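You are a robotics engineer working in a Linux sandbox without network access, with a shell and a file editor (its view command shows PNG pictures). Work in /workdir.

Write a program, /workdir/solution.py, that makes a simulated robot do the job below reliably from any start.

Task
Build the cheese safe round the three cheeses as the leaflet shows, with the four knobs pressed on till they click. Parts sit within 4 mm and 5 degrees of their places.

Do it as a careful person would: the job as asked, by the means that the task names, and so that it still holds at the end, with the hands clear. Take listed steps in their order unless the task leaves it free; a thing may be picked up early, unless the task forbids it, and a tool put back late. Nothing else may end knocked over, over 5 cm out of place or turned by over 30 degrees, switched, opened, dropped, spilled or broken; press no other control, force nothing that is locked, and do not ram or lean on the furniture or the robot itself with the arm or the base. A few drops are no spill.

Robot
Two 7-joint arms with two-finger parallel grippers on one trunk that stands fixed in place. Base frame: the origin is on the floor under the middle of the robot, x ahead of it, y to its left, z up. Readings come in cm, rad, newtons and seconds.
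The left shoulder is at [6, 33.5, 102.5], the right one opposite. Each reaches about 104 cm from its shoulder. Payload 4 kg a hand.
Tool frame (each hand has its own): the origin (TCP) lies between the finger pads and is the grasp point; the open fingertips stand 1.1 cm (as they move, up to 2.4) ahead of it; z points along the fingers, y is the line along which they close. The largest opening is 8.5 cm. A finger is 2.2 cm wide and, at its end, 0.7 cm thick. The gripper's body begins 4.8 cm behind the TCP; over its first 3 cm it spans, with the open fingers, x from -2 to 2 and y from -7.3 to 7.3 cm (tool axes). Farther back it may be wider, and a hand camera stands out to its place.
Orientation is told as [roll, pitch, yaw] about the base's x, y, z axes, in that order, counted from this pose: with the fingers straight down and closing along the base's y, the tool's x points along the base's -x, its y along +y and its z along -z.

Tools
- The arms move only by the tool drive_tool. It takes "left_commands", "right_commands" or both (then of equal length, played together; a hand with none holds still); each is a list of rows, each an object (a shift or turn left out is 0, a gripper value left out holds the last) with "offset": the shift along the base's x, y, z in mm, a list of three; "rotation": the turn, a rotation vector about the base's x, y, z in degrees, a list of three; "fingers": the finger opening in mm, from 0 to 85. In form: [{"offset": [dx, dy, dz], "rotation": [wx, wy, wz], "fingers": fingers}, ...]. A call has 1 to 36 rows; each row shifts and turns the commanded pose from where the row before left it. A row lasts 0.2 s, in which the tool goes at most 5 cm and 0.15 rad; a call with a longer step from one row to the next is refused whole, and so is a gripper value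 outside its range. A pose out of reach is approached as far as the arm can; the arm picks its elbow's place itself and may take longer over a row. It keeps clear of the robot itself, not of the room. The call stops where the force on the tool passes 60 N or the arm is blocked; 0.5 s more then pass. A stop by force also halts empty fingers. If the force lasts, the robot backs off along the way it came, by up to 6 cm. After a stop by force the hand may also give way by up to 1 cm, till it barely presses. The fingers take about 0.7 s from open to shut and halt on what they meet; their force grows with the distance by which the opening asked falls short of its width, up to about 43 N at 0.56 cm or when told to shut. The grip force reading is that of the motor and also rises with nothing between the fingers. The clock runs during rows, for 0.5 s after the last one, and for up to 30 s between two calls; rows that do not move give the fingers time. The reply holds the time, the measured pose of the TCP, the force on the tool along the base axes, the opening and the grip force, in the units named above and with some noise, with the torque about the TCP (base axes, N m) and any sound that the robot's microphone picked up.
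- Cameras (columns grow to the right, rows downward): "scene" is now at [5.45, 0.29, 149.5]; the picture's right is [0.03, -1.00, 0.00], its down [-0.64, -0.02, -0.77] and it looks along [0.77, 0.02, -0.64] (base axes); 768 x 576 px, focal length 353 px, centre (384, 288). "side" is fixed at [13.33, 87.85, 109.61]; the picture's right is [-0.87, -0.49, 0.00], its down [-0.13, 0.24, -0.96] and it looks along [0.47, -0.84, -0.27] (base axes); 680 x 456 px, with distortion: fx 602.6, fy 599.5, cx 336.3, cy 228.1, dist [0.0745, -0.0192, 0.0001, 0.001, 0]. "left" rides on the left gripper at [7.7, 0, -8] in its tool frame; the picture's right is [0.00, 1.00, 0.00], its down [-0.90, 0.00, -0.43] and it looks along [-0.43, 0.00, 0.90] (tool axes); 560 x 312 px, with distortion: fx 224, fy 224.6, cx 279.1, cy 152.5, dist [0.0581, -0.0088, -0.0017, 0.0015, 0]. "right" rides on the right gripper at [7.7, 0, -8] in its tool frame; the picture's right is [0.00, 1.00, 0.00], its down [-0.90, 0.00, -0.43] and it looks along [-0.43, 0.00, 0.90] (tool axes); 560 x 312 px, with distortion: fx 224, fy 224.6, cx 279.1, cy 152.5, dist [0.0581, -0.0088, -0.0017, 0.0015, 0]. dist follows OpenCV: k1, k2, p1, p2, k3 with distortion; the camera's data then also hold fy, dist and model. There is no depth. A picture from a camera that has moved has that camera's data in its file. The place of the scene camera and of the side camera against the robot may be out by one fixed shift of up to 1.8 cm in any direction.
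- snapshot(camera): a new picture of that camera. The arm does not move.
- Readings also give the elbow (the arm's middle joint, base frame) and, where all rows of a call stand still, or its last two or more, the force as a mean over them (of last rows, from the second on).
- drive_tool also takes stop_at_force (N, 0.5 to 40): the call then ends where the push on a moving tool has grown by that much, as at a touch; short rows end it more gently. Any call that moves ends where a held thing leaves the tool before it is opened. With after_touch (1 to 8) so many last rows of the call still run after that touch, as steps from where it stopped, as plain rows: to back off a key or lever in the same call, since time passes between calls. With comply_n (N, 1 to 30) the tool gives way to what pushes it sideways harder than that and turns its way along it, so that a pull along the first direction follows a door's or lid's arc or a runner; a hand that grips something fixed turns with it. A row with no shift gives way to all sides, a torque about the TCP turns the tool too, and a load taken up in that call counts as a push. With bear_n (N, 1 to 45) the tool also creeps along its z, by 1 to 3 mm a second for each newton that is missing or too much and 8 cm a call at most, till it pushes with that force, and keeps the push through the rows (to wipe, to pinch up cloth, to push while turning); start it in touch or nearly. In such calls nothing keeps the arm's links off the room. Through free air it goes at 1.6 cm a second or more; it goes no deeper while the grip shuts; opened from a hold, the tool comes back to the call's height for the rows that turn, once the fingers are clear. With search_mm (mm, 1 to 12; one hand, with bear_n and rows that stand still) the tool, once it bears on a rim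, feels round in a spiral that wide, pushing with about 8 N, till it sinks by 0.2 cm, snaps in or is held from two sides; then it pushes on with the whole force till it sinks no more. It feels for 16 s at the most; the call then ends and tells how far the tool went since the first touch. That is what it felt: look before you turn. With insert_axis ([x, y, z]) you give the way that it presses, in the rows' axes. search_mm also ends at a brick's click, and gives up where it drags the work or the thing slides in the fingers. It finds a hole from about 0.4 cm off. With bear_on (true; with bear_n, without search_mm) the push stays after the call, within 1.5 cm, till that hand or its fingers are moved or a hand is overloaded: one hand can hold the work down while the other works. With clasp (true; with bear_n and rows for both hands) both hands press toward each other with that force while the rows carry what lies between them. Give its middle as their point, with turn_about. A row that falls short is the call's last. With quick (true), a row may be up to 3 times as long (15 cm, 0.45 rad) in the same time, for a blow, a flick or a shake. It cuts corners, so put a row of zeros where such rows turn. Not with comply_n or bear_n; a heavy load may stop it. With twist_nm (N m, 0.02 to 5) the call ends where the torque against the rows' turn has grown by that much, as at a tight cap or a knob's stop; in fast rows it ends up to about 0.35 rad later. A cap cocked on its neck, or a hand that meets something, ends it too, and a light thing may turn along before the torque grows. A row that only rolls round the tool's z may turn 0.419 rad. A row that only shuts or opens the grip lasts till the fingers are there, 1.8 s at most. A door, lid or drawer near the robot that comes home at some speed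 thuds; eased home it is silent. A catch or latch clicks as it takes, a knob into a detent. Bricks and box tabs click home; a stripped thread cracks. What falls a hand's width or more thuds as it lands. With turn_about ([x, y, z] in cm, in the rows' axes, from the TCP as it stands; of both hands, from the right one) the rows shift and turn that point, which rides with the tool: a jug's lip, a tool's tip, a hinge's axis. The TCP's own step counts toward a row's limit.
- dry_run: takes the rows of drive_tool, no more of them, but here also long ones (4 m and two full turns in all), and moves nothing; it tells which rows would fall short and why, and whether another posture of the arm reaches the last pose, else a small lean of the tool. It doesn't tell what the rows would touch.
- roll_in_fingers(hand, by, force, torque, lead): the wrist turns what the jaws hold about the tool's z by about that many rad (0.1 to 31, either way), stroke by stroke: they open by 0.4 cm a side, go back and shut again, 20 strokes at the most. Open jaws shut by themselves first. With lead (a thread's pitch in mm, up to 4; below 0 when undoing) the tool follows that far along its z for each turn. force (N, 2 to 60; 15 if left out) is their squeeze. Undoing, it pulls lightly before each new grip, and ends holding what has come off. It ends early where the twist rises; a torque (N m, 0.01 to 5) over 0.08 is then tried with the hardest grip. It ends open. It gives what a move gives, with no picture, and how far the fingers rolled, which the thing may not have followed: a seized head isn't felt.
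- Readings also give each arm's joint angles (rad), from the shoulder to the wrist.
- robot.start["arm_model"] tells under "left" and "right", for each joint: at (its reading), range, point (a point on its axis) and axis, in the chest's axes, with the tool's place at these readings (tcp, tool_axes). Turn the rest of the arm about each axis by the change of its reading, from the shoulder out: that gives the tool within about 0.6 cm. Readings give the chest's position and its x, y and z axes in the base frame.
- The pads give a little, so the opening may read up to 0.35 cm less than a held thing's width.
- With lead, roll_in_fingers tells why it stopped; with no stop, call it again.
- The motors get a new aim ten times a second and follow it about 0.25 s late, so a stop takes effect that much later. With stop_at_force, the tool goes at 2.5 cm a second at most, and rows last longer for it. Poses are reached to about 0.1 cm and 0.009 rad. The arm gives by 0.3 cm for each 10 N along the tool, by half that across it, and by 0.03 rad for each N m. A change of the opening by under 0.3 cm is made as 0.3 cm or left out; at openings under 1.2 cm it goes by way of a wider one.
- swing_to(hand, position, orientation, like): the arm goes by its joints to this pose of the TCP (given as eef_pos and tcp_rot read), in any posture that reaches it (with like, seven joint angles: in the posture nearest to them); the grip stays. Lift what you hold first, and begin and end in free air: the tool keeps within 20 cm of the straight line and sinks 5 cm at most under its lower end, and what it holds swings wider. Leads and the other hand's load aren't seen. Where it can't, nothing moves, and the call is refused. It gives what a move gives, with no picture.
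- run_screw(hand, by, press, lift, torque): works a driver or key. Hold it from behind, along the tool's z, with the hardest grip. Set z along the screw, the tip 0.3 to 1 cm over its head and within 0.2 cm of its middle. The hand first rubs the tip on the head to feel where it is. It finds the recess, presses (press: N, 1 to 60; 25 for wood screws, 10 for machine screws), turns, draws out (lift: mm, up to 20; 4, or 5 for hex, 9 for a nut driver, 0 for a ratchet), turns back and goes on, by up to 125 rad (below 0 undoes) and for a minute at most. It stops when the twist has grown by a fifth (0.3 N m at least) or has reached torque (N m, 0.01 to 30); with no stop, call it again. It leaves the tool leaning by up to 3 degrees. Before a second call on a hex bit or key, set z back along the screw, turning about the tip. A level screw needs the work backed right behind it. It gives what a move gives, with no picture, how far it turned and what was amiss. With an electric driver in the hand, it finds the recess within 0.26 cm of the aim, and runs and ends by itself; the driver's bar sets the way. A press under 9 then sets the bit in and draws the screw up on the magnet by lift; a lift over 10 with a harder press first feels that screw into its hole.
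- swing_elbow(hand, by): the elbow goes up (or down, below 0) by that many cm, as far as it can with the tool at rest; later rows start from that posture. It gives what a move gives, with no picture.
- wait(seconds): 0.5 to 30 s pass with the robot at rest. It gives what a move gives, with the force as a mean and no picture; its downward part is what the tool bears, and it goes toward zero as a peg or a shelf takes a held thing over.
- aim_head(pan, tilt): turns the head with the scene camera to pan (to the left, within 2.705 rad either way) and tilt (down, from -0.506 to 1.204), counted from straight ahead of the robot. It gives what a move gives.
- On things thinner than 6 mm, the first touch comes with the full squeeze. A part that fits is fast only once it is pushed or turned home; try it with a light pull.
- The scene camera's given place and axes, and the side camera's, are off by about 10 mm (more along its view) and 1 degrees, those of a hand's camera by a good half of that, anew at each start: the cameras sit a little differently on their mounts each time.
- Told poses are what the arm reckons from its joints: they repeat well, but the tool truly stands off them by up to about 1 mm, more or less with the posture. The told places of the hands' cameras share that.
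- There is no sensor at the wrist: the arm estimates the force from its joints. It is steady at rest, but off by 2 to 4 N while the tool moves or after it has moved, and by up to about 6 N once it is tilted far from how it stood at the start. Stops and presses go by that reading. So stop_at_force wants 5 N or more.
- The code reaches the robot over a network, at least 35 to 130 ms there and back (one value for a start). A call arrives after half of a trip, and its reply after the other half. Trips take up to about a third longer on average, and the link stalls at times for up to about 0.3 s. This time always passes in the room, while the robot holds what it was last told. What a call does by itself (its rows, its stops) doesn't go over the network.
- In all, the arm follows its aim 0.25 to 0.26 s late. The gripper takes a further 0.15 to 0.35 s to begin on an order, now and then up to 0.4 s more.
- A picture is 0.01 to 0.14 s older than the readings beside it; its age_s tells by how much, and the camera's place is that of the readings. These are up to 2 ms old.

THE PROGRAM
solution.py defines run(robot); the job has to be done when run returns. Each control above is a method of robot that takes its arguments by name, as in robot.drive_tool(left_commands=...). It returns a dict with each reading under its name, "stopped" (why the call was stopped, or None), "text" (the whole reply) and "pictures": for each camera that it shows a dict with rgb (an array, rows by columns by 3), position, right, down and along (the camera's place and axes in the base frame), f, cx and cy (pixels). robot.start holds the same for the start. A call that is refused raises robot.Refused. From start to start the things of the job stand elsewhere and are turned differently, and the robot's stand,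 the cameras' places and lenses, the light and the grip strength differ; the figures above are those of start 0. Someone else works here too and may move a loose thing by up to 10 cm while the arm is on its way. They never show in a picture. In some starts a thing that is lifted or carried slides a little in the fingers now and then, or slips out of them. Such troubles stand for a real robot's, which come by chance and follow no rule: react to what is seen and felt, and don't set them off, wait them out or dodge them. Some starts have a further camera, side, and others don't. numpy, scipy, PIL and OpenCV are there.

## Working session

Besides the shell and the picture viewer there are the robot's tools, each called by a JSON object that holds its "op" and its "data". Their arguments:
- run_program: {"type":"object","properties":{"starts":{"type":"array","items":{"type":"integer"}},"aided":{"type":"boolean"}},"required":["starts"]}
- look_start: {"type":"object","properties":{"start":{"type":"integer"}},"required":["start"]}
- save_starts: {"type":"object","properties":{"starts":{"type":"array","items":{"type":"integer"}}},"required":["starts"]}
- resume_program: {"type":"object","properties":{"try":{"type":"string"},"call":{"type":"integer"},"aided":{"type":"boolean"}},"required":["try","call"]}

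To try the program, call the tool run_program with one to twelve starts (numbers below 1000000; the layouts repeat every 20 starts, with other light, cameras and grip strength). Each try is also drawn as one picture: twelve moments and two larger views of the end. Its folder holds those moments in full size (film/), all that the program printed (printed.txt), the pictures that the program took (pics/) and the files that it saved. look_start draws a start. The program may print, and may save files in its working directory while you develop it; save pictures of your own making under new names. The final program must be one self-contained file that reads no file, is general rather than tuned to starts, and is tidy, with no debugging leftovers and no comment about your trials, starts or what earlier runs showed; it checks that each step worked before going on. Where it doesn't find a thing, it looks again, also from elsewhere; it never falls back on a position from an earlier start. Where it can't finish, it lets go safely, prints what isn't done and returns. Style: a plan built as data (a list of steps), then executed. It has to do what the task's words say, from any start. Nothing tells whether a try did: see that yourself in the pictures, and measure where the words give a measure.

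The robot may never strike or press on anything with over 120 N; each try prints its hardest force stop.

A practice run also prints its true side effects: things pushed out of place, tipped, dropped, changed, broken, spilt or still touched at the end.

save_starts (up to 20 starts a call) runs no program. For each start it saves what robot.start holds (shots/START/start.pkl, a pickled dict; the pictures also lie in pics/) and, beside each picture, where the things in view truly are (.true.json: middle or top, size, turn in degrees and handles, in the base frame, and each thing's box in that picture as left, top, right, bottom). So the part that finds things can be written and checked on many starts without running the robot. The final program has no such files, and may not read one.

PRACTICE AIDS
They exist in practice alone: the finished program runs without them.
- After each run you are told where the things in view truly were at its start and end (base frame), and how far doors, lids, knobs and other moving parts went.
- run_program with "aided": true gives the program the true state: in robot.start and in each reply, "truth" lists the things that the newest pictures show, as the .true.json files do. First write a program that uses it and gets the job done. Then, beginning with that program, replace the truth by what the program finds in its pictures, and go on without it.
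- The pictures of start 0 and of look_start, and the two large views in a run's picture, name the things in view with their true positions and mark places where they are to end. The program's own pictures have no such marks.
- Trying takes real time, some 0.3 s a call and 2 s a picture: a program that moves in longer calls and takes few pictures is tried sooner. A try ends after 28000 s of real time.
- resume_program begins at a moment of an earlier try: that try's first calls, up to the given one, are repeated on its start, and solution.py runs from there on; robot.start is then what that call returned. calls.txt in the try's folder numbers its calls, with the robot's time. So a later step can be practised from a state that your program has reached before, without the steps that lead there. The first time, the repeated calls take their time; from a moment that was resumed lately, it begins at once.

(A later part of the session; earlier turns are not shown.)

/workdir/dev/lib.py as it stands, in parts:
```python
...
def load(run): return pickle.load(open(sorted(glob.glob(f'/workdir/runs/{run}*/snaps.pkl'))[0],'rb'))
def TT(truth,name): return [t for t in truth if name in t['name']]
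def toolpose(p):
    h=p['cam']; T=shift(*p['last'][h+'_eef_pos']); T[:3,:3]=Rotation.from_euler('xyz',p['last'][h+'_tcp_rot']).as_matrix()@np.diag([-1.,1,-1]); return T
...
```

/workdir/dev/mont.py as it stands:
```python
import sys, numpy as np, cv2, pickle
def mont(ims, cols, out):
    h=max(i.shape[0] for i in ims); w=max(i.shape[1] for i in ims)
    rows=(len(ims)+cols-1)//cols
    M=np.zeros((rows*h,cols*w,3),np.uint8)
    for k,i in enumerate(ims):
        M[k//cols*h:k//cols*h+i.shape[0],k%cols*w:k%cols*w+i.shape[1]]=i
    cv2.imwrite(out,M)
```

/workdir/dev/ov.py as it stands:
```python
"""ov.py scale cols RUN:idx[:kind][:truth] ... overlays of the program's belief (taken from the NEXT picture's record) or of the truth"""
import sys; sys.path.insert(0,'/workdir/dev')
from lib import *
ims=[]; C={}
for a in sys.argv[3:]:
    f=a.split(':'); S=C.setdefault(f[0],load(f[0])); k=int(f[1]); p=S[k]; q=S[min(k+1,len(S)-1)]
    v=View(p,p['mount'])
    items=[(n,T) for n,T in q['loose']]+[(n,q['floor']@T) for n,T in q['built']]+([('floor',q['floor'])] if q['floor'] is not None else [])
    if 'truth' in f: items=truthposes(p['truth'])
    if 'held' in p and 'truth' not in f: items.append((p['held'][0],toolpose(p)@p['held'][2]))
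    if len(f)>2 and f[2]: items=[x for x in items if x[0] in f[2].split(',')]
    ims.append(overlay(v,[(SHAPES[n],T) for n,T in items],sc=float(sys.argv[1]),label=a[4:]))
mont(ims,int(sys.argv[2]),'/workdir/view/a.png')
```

```bash
cd /workdir && grep -A14 -m1 "== slide in the back panel" runs/030_start7/log.txt | cut -c1-170; echo; grep -A34 -m1 "== slide in the right panel" runs/030_start9/log.txt | grep -v safe | cut -c1-130; cat > dev/tr.py <<'E'
"""tr.py RUN idx... name : truth of a kind at pictures, and the held part in the tool frame"""
import sys; sys.path.insert(0,'/workdir/dev')
from lib import *
S=load(sys.argv[1])
for k in map(int,sys.argv[3:]):
    p=S[k]; print(k,[(t['centre'],t['yaw'],t['tilt'],t['foot_top_z']) for t in TT(p['truth'],sys.argv[2])],'tool',toolpose(p)[:3,3] if p['cam']!='scene' else '')
E
python3 dev/tr.py 030_start7 panel 64 65; python3 dev/ov.py 1.3 2 030_start7:64:panel,post 030_start7:65:panel 030_start9:69:panel,post 030_start9:72:panel,post
```

```text
== slide in the back panel  (call 443, 480 s real)
  choose (56.66 -36.08 74.41 y21.8 t0.2) pick h112 lean 5 pitch 0 -> h75 cost 1.1
    #447 t588 r {'hand': 'right', 'by': 2.7083522977383723} [56.74, -36.28, 93.45] F [-0.9, -0.3, -0.7] w 1.68 0.0  
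  p62 near panel [-0.04 -0.01 0.05 | 0.0 0.0 -0.2] 0.92 (56.58 -36.09 74.46 y21.6 t0.4)
    #453 t593 r {'stop_at_force': 12} [56.73, -36.23, 85.33] F [0.2, 0.6, 1.0] w 1.68 0.0  
  p63 twoview [-0.01 -0.02 -0.01 | 0.2 1.1 0.1] 0.90 (56.40 -36.16 74.46 y21.7 t1.5)
    squeeze #459 0.000 -> w 0.48 F 36.1 [56.73, -36.21, 85.38]
  p64 held [-0.02 0.61 -0.93 | 1.8 -0.0 -0.1] 0.78 0.87
  p64 safe True (58.61 -4.86 74.00 y-15.1 t0.0) 0.84 0.84 0.84 0.84 0.84 [([58.5, -4.9, 75.3], -105.0, 0)]
    #471 t613 r {'stop_at_force': 7} [65.45, -7.06, 97.88] F [0.5, -0.3, -0.1] w 0.48 36.0  
    #472 t616 r {'stop_at_force': 8} [65.54, -6.57, 94.55] F [-0.9, 0.8, 1.5] w 0.48 36.5 stopped in row 15 (right hand): the force on the tool changed by as much as was 
    #473 t621 r {'stop_at_force': 8} [65.48, -6.9, 88.6] F [1.3, 3.3, 3.6] w 0.48 36.2  
  p65 safe True (59.36 -5.59 74.00 y-15.9 t0.0) 0.46 0.46 0.46 0.46 0.45 [([58.8, -5.8, 75.3], -109.0, 0)]
  p65 inspect [-0.70 -1.55 0.04 | 0.0 0.0 0.4] 0.60
  p66 safe True (59.01 -6.28 74.00 y-21.9 t0.0) 0.49 0.49 0.49 0.49 0.48 [([58.8, -5.8, 75.3], -109.0, 0)]

== slide in the right panel  (call 451, 537 s real)
  choose (58.24 -39.01 74.43 y-7.0 t0.6) pick h83 lean 5 pitch 0 -> h-2 cost 1.2
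  p66 near panel [-0.02 -0.00 0.02 | 0.0 0.0 0.0] 0.91 (57.98 -38.90 74.46 y-7.0 t1.0)
    #461 t628 r {'stop_at_force': 12} [58.14, -39.15, 85.51] F [-0.3, 1.8, -0.1] w 1.72 0.0  
  p67 twoview [0.01 0.01 0.07 | 0.5 -0.1 -0.1] 0.92 (58.02 -38.81 74.53 y-7.0 t1.1)
    squeeze #468 0.000 -> w 0.48 F 26.3 [58.11, -39.08, 85.46]
  p68 held [-0.02 0.05 -0.03 | 0.3 -0.0 -0.1] 1.00 1.00
    #480 t649 r {'stop_at_force': 7} [53.63, -12.18, 96.99] F [0.8, 2.0, -0.9] w 0.48 26.1  
    #481 t656 r {'stop_at_force': 8} [53.7, -12.21, 88.17] F [0.9, 1.9, 0.8] w 0.48 25.9 stopped in row 32 (right hand): the force
    #482 t657 r {'stop_at_force': 8} [53.64, -12.13, 88.17] F [0.4, 0.3, 1.1] w 0.48 26.5 stopped in row 3 (right hand): the force
    #483 t659 r {'stop_at_force': 8} [53.67, -12.18, 88.16] F [-1.0, -0.2, 0.7] w 0.48 26.2 stopped in row 3 (right hand): the for
  p69 held [-0.01 0.01 -0.03 | 0.1 0.0 0.1] 0.98 0.98
    #493 t670 r {'stop_at_force': 7} [53.63, -12.16, 96.92] F [-0.6, 1.4, 1.2] w 0.48 26.1  
    #494 t678 r {'stop_at_force': 8} [53.7, -12.16, 88.16] F [-2.2, 0.8, 7.1] w 0.48 26.2  
    #495 t679 r {'stop_at_force': 8} [53.71, -12.18, 88.17] F [-1.2, 0.6, -2.4] w 0.48 26.1 stopped in row 3 (right hand): the for
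    #496 t680 r {'stop_at_force': 8} [53.69, -12.09, 88.06] F [-0.8, 2.2, -1.7] w 0.48 26.8 stopped in row 3 (right hand): the for
  p70 held [0.01 -0.05 -0.05 | -0.2 0.0 -0.2] 1.00 1.00
    #508 t694 r {'stop_at_force': 7} [53.77, -12.27, 97.02] F [-0.5, 0.8, 0.8] w 0.48 26.6  
    #509 t701 r {'stop_at_force': 8} [53.7, -12.18, 88.08] F [-0.1, 0.8, 0.7] w 0.48 26.3 stopped in row 32 (right hand): the forc
    #510 t702 r {'stop_at_force': 8} [53.7, -12.22, 88.07] F [-1.3, -0.1, 2.0] w 0.48 26.6 stopped in row 2 (right hand): the forc
    #511 t704 r {'stop_at_force': 8} [53.72, -12.2, 88.07] F [-1.5, 0.4, 1.2] w 0.48 26.9 stopped in row 2 (right hand): the force
  p71 held [0.00 0.03 -0.03 | -0.1 0.0 -0.1] 1.01 1.01
    #520 t715 r {'stop_at_force': 7} [53.52, -12.26, 97.0] F [-0.4, 0.6, 0.4] w 0.48 26.7  
    #521 t722 r {'stop_at_force': 8} [53.48, -12.22, 88.04] F [-0.9, 1.1, 5.8] w 0.48 26.5  
    #522 t723 r {'stop_at_force': 8} [53.5, -12.18, 88.04] F [-1.5, 0.3, 0.6] w 0.48 26.3 stopped in row 2 (right hand): the force
    #523 t724 r {'stop_at_force': 8} [53.51, -12.27, 88.03] F [-0.9, -0.7, -1.0] w 0.48 26.8 stopped in row 2 (right hand): the fo
  p72 held [-0.02 -0.02 0.04 | 0.1 -0.0 0.1] 1.02 1.02
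    #534 t737 r {'stop_at_force': 7} [53.62, -12.33, 97.08] F [0.6, 0.5, -0.3] w 0.48 26.5  
    #535 t744 r {'stop_at_force': 8} [53.64, -12.32, 88.04] F [0.6, 0.8, 0.5] w 0.48 26.5 stopped in row 32 (right hand): the forc
    #536 t746 r {'stop_at_force': 8} [53.63, -12.4, 88.03] F [-0.3, 2.8, 0.8] w 0.48 26.4 stopped in row 2 (right hand): the force
64 [([62.3, -5.8, 94.6], -105.0, 0, [89.7, 99.6]), ([60.4, 2.0, 81.5], -15.0, 0, [76.6, 86.4]), ([64.0, -33.1, 79.3], -68.0, 0, [74.4, 84.2])] tool [ 62.24  -5.92 100.71]
65 [([65.6, -7.3, 83.2], -17.0, 90, [76.6, 89.8]), ([61.2, 1.0, 81.5], -18.0, 0, [76.6, 86.4]), ([64.0, -33.1, 79.3], -68.0, 0, [74.4, 84.2])] tool [65.53 -7.25 93.69]
```

View /workdir/view/a.png

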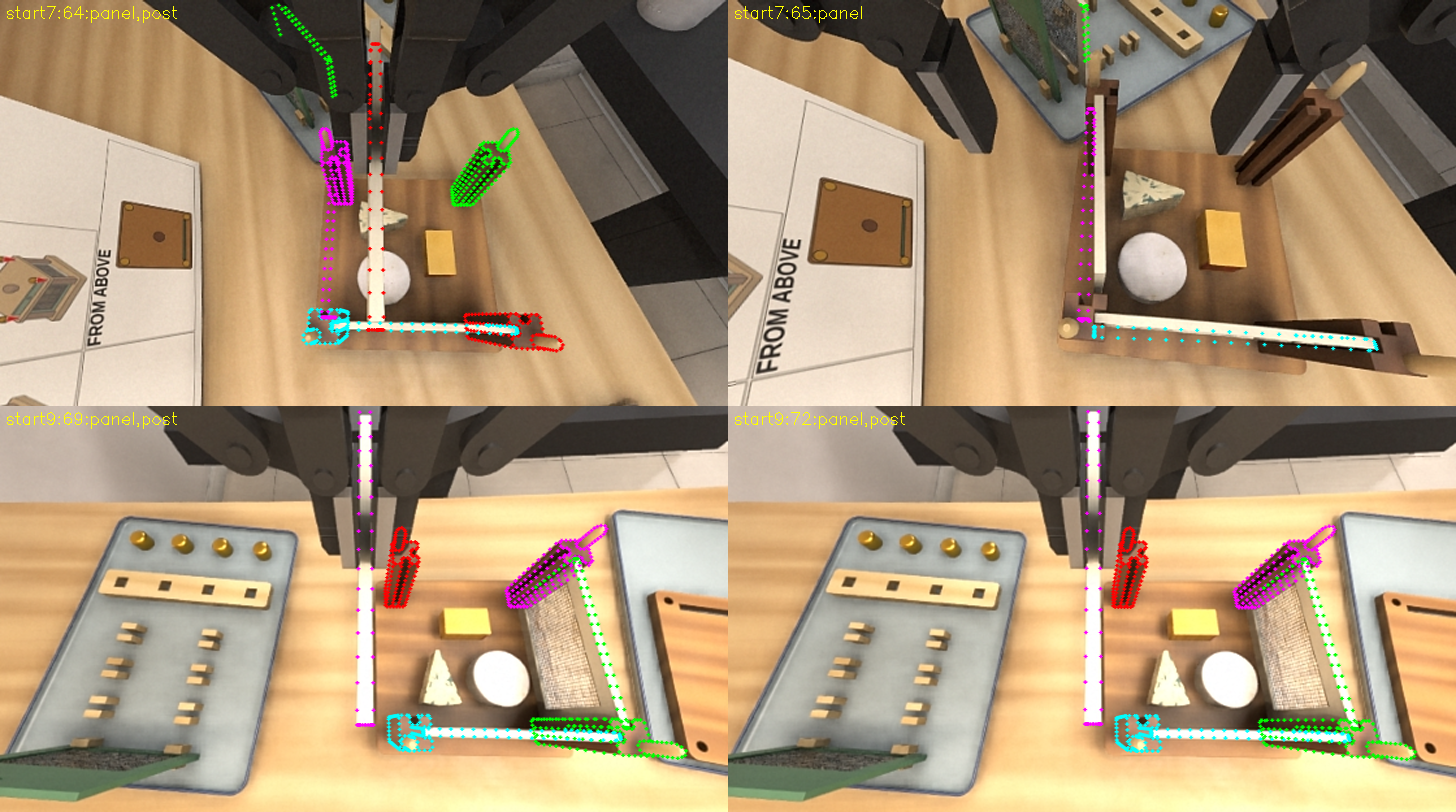

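```bash
cd /workdir && wc -l dev/src/*.py dev/hooks.py
```

```text
   91 dev/src/a_geometry.py
  131 dev/src/b_shapes.py
  196 dev/src/c_parts.py
  294 dev/src/d_vision.py
  221 dev/src/e_arm.py
  569 dev/src/f_job.py
  101 dev/hooks.py
 1603 total
```

```bash
cd /workdir && cat dev/src/a_geometry.py dev/src/b_shapes.py dev/src/c_parts.py
```

```text
"""Builds the cheese safe round the three cheeses, as its leaflet shows.

Lengths are in cm and angles in degrees. A pose is a 4 x 4 matrix in the base frame.
"""
import copy
import itertools
from dataclasses import dataclass
from functools import cache

import cv2
import numpy as np
from scipy.spatial import ConvexHull
from scipy.spatial.transform import Rotation


# ---------------------------------------------------------------- poses

def shift(x=0.0, y=0.0, z=0.0):
    pose = np.eye(4)
    pose[:3, 3] = x, y, z
    return pose


def turn(x=0.0, y=0.0, z=0.0):
    """The pose that turns by this rotation vector."""
    pose = np.eye(4)
    pose[:3, :3] = cv2.Rodrigues(np.radians([x, y, z]))[0]
    return pose


def nudge(six):
    return shift(*six[:3]) @ turn(*six[3:])


def inverse(pose):
    return np.linalg.inv(pose)


def apply(pose, points):
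    return np.asarray(points, float) @ pose[:3, :3].T + pose[:3, 3]


def rotation_vector(pose):
    return Rotation.from_matrix(pose[:3, :3]).as_rotvec(degrees=True)


def yaw_of(pose):
    """The direction of a pose's x, read from its y so that a lean about y leaves it alone."""
    return np.degrees(np.arctan2(-pose[0, 1], pose[1, 1]))


def tilt_of(pose):
    return np.degrees(np.arccos(np.clip(abs(pose[2, 2]), 0, 1)))


def at_level(pose, z):
    return shift(z=z - pose[2, 3]) @ pose


def wrap(angle, period=360):
    return (angle + period / 2) % period - period / 2


def apart(a, b):
    """The level distance between two poses."""
    return np.linalg.norm(a[:2, 3] - b[:2, 3])


def unit(vectors):
    return vectors / (np.linalg.norm(vectors, axis=-1, keepdims=True) + 1e-9)


def solve(residuals, spread, start=None, rounds=4):
    """Robust least squares, each unknown held to zero by its prior spread.

    The residuals are in units of their own error.
    """
    spread = np.asarray(spread, float)
    free = np.flatnonzero(spread)
    x = np.zeros(len(spread)) if start is None else start.copy()
    now = residuals(x)
    slopes = np.stack([(residuals(x + np.eye(len(x))[k] * 0.01) - now) / 0.01 for k in free], 1)
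    prior = np.diag(spread[free] ** -2.0)
    for k in range(rounds):
        scale = max(1.0, 1.5 * np.median(abs(now))) if k == 0 else 1.0
        weighted = slopes.T / (1 + (now / scale) ** 2)
        normal = weighted @ slopes + prior
        x[free] -= np.linalg.solve(normal, weighted @ now + prior @ x[free])
        now = residuals(x)
    return x


# ---------------------------------------------------------------- what the parts look like

def oblong(x, y, centre=(0, 0)):
    return np.array([(x, y), (-x, y), (-x, -y), (x, -y)]) / 2 + centre


def circle(radius, centre=(0, 0), count=24):
    angles = np.linspace(0, 2 * np.pi, count, endpoint=False)
    return radius * np.c_[np.cos(angles), np.sin(angles)] + centre


def rounded(side, radius):
    arcs = circle(radius, count=16)
    return np.array([corner + arcs[(4 * k + n) % 16]
                     for k, corner in enumerate(oblong(side - 2 * radius, side - 2 * radius))
                     for n in range(5)])


def at_height(outline, z):
    return np.c_[outline, np.full(len(outline), z)]


def along(path, step):
    """Evenly spaced points on a path, off its corners, and the path's direction at each."""
    legs = np.diff(path, axis=0)
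    ends = np.r_[0, np.cumsum(np.linalg.norm(legs, axis=1))]
    count = max(1, round(ends[-1] / step))
    places = (np.arange(count) + 0.5) * ends[-1] / count
    leg = np.searchsorted(ends, places) - 1
    return path[leg] + unit(legs[leg]) * (places - ends[leg])[:, None], unit(legs[leg])


class Shape:
    """Convex bodies that hide what lies behind them, with the edges and colours that they show."""

    def __init__(self, step=0.5):
        self.step, self.height = step, 0.0
        self.faces, self.clouds, self.lines, self.patches, self.telltales = [], [], [], [], []

    def body(self, corners):
        self.height = max(self.height, corners[:, 2].max())
        self.faces.append(np.unique(ConvexHull(corners).equations.round(5), axis=0))
        return self

    def block(self, outline, bottom, top):
        return self.body(np.r_[at_height(outline, bottom), at_height(outline, top)])

    def line(self, a, b, step=None):
        self.lines.append(along(np.array([a, b], float), step or self.step))
        return self

    def polygon(self, corners, step=None):
        for a, b in zip(corners, np.roll(corners, -1, 0)):
            self.line(a, b, step)
        return self

    def curve(self, path, step=None):
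        self.lines.append(along(np.r_[path, path[:1]], step or self.step))
        return self

    def uprights(self, outline, bottom, top, step=None):
        for x, y in outline:
            self.line((x, y, bottom), (x, y, top), step)
        return self

    def prism(self, outline, bottom, top):
        self.block(outline, bottom, top).uprights(outline, bottom, top)
        return self.polygon(at_height(outline, top)).polygon(at_height(outline, bottom))

    def turned(self, profile, centre=(0, 0), step=None):
        """A round body from its (radius, height) rings; its edge is its outline as seen."""
        rings = lambda count: np.concatenate([at_height(circle(r, centre, count), z) for r, z in profile])
        self.clouds.append((rings(36), step or self.step))
        return self.body(rings(12))

    def patch(self, colour, points, present=True):
        """Points where a colour shows, or where it must have ended."""
        self.patches.append((colour, np.asarray(points, float), present))
        return self

    def telltale(self, colour, points, present=True):
        """A patch that shows from some sides only, and tells which way round the shape is."""
        self.telltales.append((colour, np.asarray(points, float), present))
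        return self

    def edges(self, eye):
        """Points on the edges, and their directions, for an eye in the shape's own frame."""
        lines = list(self.lines)
        for cloud, step in self.clouds:
            ahead = unit(cloud.mean(0) - eye)
            sideways = np.linalg.svd(ahead[None])[2][1:]
            flat = (cloud - eye) @ sideways.T / ((cloud - eye) @ ahead)[:, None]
            ring = cv2.convexHull(flat.astype(np.float32), returnPoints=False)[:, 0]
            lines.append(along(cloud[np.r_[ring, ring[0]]], step))
        return tuple(np.concatenate(column) for column in zip(*lines))

    def hides(self, eye, points, margin):
        """Which points the bodies, grown by the margin, hide from the eye."""
        hidden = np.zeros(len(points), bool)
        for faces in self.faces:
            height = faces[:, :3] @ eye + faces[:, 3] - margin
            rate = (points - eye) @ faces[:, :3].T
            crossing = -height / np.where(abs(rate) < 1e-9, 1e-9, rate)
            enters = np.where(rate < 0, crossing, 0).max(1)
            leaves = np.where(rate >= 0, crossing, 1).min(1)
            hidden |= enters < np.minimum(leaves, 1)
        return hidden

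    def holds(self, points, margin):
        """Whether any of the points lies within the margin of a body."""
        return any(((points @ faces[:, :3].T + faces[:, 3]).max(1) < margin).any() for faces in self.faces)


class Assembly:
    """Shapes fixed to each other. The last flat one among them lends its colours to a search."""

    def __init__(self, members):
        self.members = members
        shape, pose = max(members, key=lambda member: ("oak" in (p[0] for p in member[0].patches), member[1][2, 3]))
        self.patches = [(colour, apply(pose, points), present) for colour, points, present in shape.patches]

    def edges(self, eye):
        found = [(shape.edges(apply(inverse(pose), eye)), pose) for shape, pose in self.members]
        return (np.concatenate([apply(pose, points) for (points, _), pose in found]),
                np.concatenate([directions @ pose[:3, :3].T for (_, directions), pose in found]))

    def hides(self, eye, points, margin):
        return np.any([shape.hides(apply(inverse(pose), eye), apply(inverse(pose), points), margin)
                       for shape, pose in self.members], 0)


# A part's frame has its origin under its middle and z up. In the safe, x points to the back
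# and y to the left, as the robot sees it.

TABLE = 74.0
TRAY = TABLE + 0.4
FLOOR_HEIGHT = 2.6
SOCKETS = oblong(14.4, 14.4)
TENON, POST_TOP, PIN_TIP = 1.7, 11.7, 14.1
PIN = (0.6, 0.6)
ROOF_HOLES = oblong(15.6, 15.6)
ROOF_THICKNESS = 1.2


def floor_shape():
    outline = rounded(19.0, 0.9)
    shape = Shape(1.5).block(outline, 0, FLOOR_HEIGHT).curve(at_height(outline, FLOOR_HEIGHT))
    for centre in SOCKETS:
        shape.polygon(at_height(oblong(1.26, 1.26, centre), FLOOR_HEIGHT), 0.35)
    shape.patch("dark", at_height(SOCKETS, FLOOR_HEIGHT))
    return shape.patch("oak", at_height(np.r_[circle(7.5, count=4), circle(3.5, count=4)], FLOOR_HEIGHT))


def post_shape():
    """The pin stands toward +x and +y, the grooves face -x and -y."""
    h, g, d = 1.1, 0.34, 0.5
    outline = np.array([(h, h), (-h, h), (-h, g), (-d, g), (-d, -g), (-h, -g), (-h, -h),
                        (-g, -h), (-g, -d), (g, -d), (g, -h), (h, -h)])
    body = oblong(2 * h, 2 * h)
    shape = Shape(0.4).block(body, TENON, POST_TOP).polygon(at_height(outline, POST_TOP))
    shape.uprights([c for c in outline if abs(c).max() == h], TENON, POST_TOP, 0.9)
    shape.polygon(at_height(body, TENON))
    shape.turned([(0.4, POST_TOP), (0.4, PIN_TIP - 0.4), (0.22, PIN_TIP)], PIN, 0.3)
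    shape.patch("walnut", at_height([(0.75, -0.75), (-0.75, 0.75), (-0.75, -0.75), (-0.1, -0.1)], POST_TOP))
    return shape.patch("beech", [(*PIN, PIN_TIP - 0.9)])


def pane_shape(height, colour, depth):
    outline = oblong(0.48, 13.24)
    shape = Shape(0.8).block(outline, 0, height).uprights(outline, height - 6, height)
    shape.polygon(at_height(outline, height))
    for y in (-6.62, 6.62):
        shape.line((-0.2, y, height), (0.2, y, height), 0.08)
    shape.patch(colour, [(0, y, height - depth) for y in (-6, -3, 0, 3, 6)])
    return shape.patch(colour, [(0, y, height) for y in (-7.6, 7.6)], present=False)


def dome(radius, height, fillet):
    return [(radius - fillet * (1 - np.cos(a)), height - fillet * (1 - np.sin(a)))
            for a in np.linspace(0, np.pi / 2, 5)]


def knob_shape():
    shape = Shape(0.22).turned([(0.9, 0), (1.02, 0.25)] + dome(1.05, 2.0, 0.55))
    return shape.patch("brass", at_height(circle(0.5, count=5), 1.0))


def roof_shape():
    outline = rounded(18.2, 0.8)
    shape = Shape(1.2).block(outline, 0, ROOF_THICKNESS).curve(at_height(outline, ROOF_THICKNESS))
    for centre in ROOF_HOLES:
        shape.curve(at_height(circle(0.48, centre), ROOF_THICKNESS), 0.3)
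    shape.polygon(at_height(oblong(0.83, 13.6, (-7.2, 0)), ROOF_THICKNESS), 0.7)
    shape.turned([(1.2, 2.1), (1.49, 2.4)] + dome(1.49, 4.2, 0.45), step=0.5)
    shape.patch("oak", at_height(oblong(9, 11), ROOF_THICKNESS))
    return shape.patch("walnut", [(0, 0, 3)])


def camembert_shape():
    shape = Shape(0.4).turned([(2.62, 0), (2.69, 0.1)] + dome(2.69, 2.57, 0.2))
    shape.patch("white", at_height(circle(1.7, count=6), 2.5))
    return shape.patch("white", at_height(circle(3.8, count=8), 2.5), present=False)


def wedge_shape():
    """The tip points to -x."""
    outline = np.array([(-2.59, 0.21), (-2.59, -0.21)] +
                       [(2.59 - 0.23 * s * s, 1.78 * s) for s in np.linspace(-1, 1, 5)])
    shape = Shape(0.35).block(outline, 0, 3.2).uprights(outline[[0, 1, 2, -1]], 0, 3.2, 0.6)
    shape.polygon(at_height(outline, 3.2)).polygon(at_height(outline, 0), 0.6)
    shape.patch("cream", [(-1.3, 0, 3.2), (-0.3, 0, 3.2), (0.7, 0, 3.2), (1.7, 0.7, 3.2), (1.7, -0.7, 3.2)])
    return shape.patch("cream", at_height(circle(3.8, count=8), 3.2), present=False)


def gouda_shape():
    """The waxed end points to +x."""
    outline = oblong(4.6, 2.8)
    shape = Shape(0.35).block(outline, 0, 2.6).uprights(outline, 0, 2.6, 0.6)
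    shape.polygon(at_height(outline, 2.6)).polygon(at_height(outline, 0), 0.6)
    for end in (2.3, -2.3):
        shape.telltale("wax", [(end, y, z) for y in (-0.6, 0.6) for z in (1.0, 1.4)], present=end > 0)
    return shape.patch("yellow", at_height(oblong(3, 1.4), 2.6))


def pad_reach(opening):
    """How far the fingertips stand ahead of the TCP."""
    return np.sqrt(5.7 ** 2 - (opening / 2 - 0.5) ** 2) - 3.35


def finger_shape(opening):
    """The fingers and their links in the tool's frame, as far as the hand's camera sees them."""
    shape, tip, inner = Shape(), pad_reach(opening), opening / 2
    for side in (1, -1):
        shape.block(oblong(2.2, 1.4, (0, side * (inner + 0.85))), tip - 3.8, tip)
        shape.block(oblong(3.9, 4.6, (0, side * (inner + 2.3))), -9, tip - 3.6)
    return shape


@cache
def hand_points(opening):
    """Points all over the hand, in the tool's frame."""
    tip, inner = pad_reach(opening), opening / 2
    knuckle = np.array([inner + 2.55, tip - 5.1])
    links = [((inner + 0.35, tip - 0.3), (inner + 0.7, tip - 0.9), 0.35, 1.1),
             ((inner + 0.7, tip - 0.9), (inner + 0.7, tip - 3.7), 0.7, 1.1),
             ((inner + 0.8, tip - 3.9), knuckle, 0.6, 1.4),
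             (knuckle, (5.5 + 0.08 * opening, -6.4 - 0.27 * opening), 0.6, 1.4),
             ((inner + 0.75, tip - 4.45), (1.3, -7.7), 0.6, 2.0)]
    half = [(x, y, z) for a, b, radius, depth in links for centre in np.linspace(a, b, 6)
            for y, z in circle(radius, centre, 8) for x in np.linspace(-depth, depth, int(depth / 0.3) + 2)]
    for box in (((-5.5, 0, -12), (4, 4.5, -8)), ((6.3, 0, -11.7), (10, 1.3, -8))):
        half += itertools.product(*(np.linspace(a, b, int((b - a) / 0.9) + 2) for a, b in zip(*box)))
    return np.r_[half, np.array(half) * (1, -1, 1)]


@dataclass(frozen=True)
class Kind:
    """A kind of part, and how it is handled."""
    name: str
    shape: Shape
    hand: str
    count: int
    period: float           # the turn after which it looks the same; 0 if it is round
    yaw_step: float         # of the search
    hold: float = 0.0       # the height at which the pads take it
    bite: float = 0.0       # how far the fingertips reach below that
    width: float = 0.0      # between the pads
    headings: tuple = ()    # where on it the hand's camera may stand
    ways: tuple = (0,)      # the turns in which it may be seated
    play: float = 1.8       # how much wider the fingers open round it
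    soft: float = 0.0       # if a firm grip would dent it: the force that carries it, in newtons
    stands: float = 0.0     # how far it rises till it is free of what it stands in
    entry: float = 0.0      # the height over its seat at which it meets the safe
    glance: tuple = (0, 0, 7)   # from there: toward the camera, sideways and up, for the last look
    wobble: float = 0.0     # how far it may lean where it stands

    @property
    def doubt(self):
        """How far off a first guess at a standing part may be."""
        return np.array([0.5, 0.5, 0.1, self.wobble, self.wobble, 4 * (self.period > 0)])

    @property
    def reach_over(self):
        """How far the fingertips reach below its top."""
        return self.shape.height - self.hold + self.bite

    def handle(self, pose):
        """The upright frame at the point where the pads take a part that has this pose."""
        return shift(*apply(pose, (0, 0, self.hold))) @ turn(z=yaw_of(pose))

    def sits(self, place, seen):
        """Whether it is seen on its seat. Only a cheese can stand a little off; the rest fit or don't."""
        off = inverse(self.handle(place)) @ self.handle(seen)
        return np.linalg.norm(off[:2, 3]) < (0.22 if self.soft else 0.6) and abs(off[2, 3]) < 0.45 and abs(yaw_of(off)) < 3

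    def attitudes(self, about=0.0):
        return [turn(z=about + yaw) for yaw in np.arange(-self.period / 2, self.period / 2, self.yaw_step)] or [np.eye(4)]

    def grip(self, heading, lean):
        """The tool in the part's frame. A leaning hand takes it higher, to keep its tips off the ground."""
        height = self.hold + min(np.sin(np.radians(lean)), self.bite - 0.2)
        return hand_pose((0, 0, height), heading, lean) @ shift(z=self.bite - pad_reach(self.width))


def every(step):
    return tuple(range(0, 360, step))


FLOOR = Kind("floor", floor_shape(), "right", 1, 90, 4)
POST = Kind("post", post_shape(), "right", 4, 360, 15, hold=10.0, bite=1.5, width=2.2, headings=every(90),
            stands=2.2, entry=TENON, glance=(-1.5, 0, 2.5), wobble=2)
PANEL = Kind("panel", pane_shape(9.8, "ivory", 0.05), "right", 3, 180, 3, hold=9.2, bite=0.7, width=0.48,
             headings=(90, 270), ways=(0, 180), play=1.2, stands=2.5, entry=10.0, glance=(0, 3.5, 3), wobble=2)
DOOR = Kind("door", pane_shape(13.4, "green", 0.8), "right", 1, 180, 3, hold=12.7, bite=0.8, width=0.48,
            headings=(90, 270), stands=2.5, entry=11.2, glance=(0, 3.5, 2), wobble=4)
KNOB = Kind("knob", knob_shape(), "right", 4, 0, 360, hold=1.1, bite=0.7, width=2.04, headings=every(45),
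            ways=every(30), entry=1.2, glance=(-2.5, 0, 1.5))
ROOF = Kind("roof", roof_shape(), "left", 1, 360, 4, hold=3.1, bite=1.1, width=2.98, headings=every(90),
            entry=2.4, glance=(0, 15, 1.5))
CAMEMBERT = Kind("camembert", camembert_shape(), "left", 1, 0, 360, hold=1.7, bite=0.8, width=5.3,
                 headings=every(45), ways=every(30), soft=1.6)
WEDGE = Kind("wedge", wedge_shape(), "left", 1, 360, 10, hold=1.9, bite=1.0, width=5.2, headings=(90, 270),
             soft=1.2)
GOUDA = Kind("gouda", gouda_shape(), "left", 1, 360, 10, hold=1.7, bite=0.8, width=2.8, headings=(0, 180),
             soft=1.2)
PARTS = (POST, KNOB, DOOR, PANEL, ROOF, GOUDA, CAMEMBERT, WEDGE)
```

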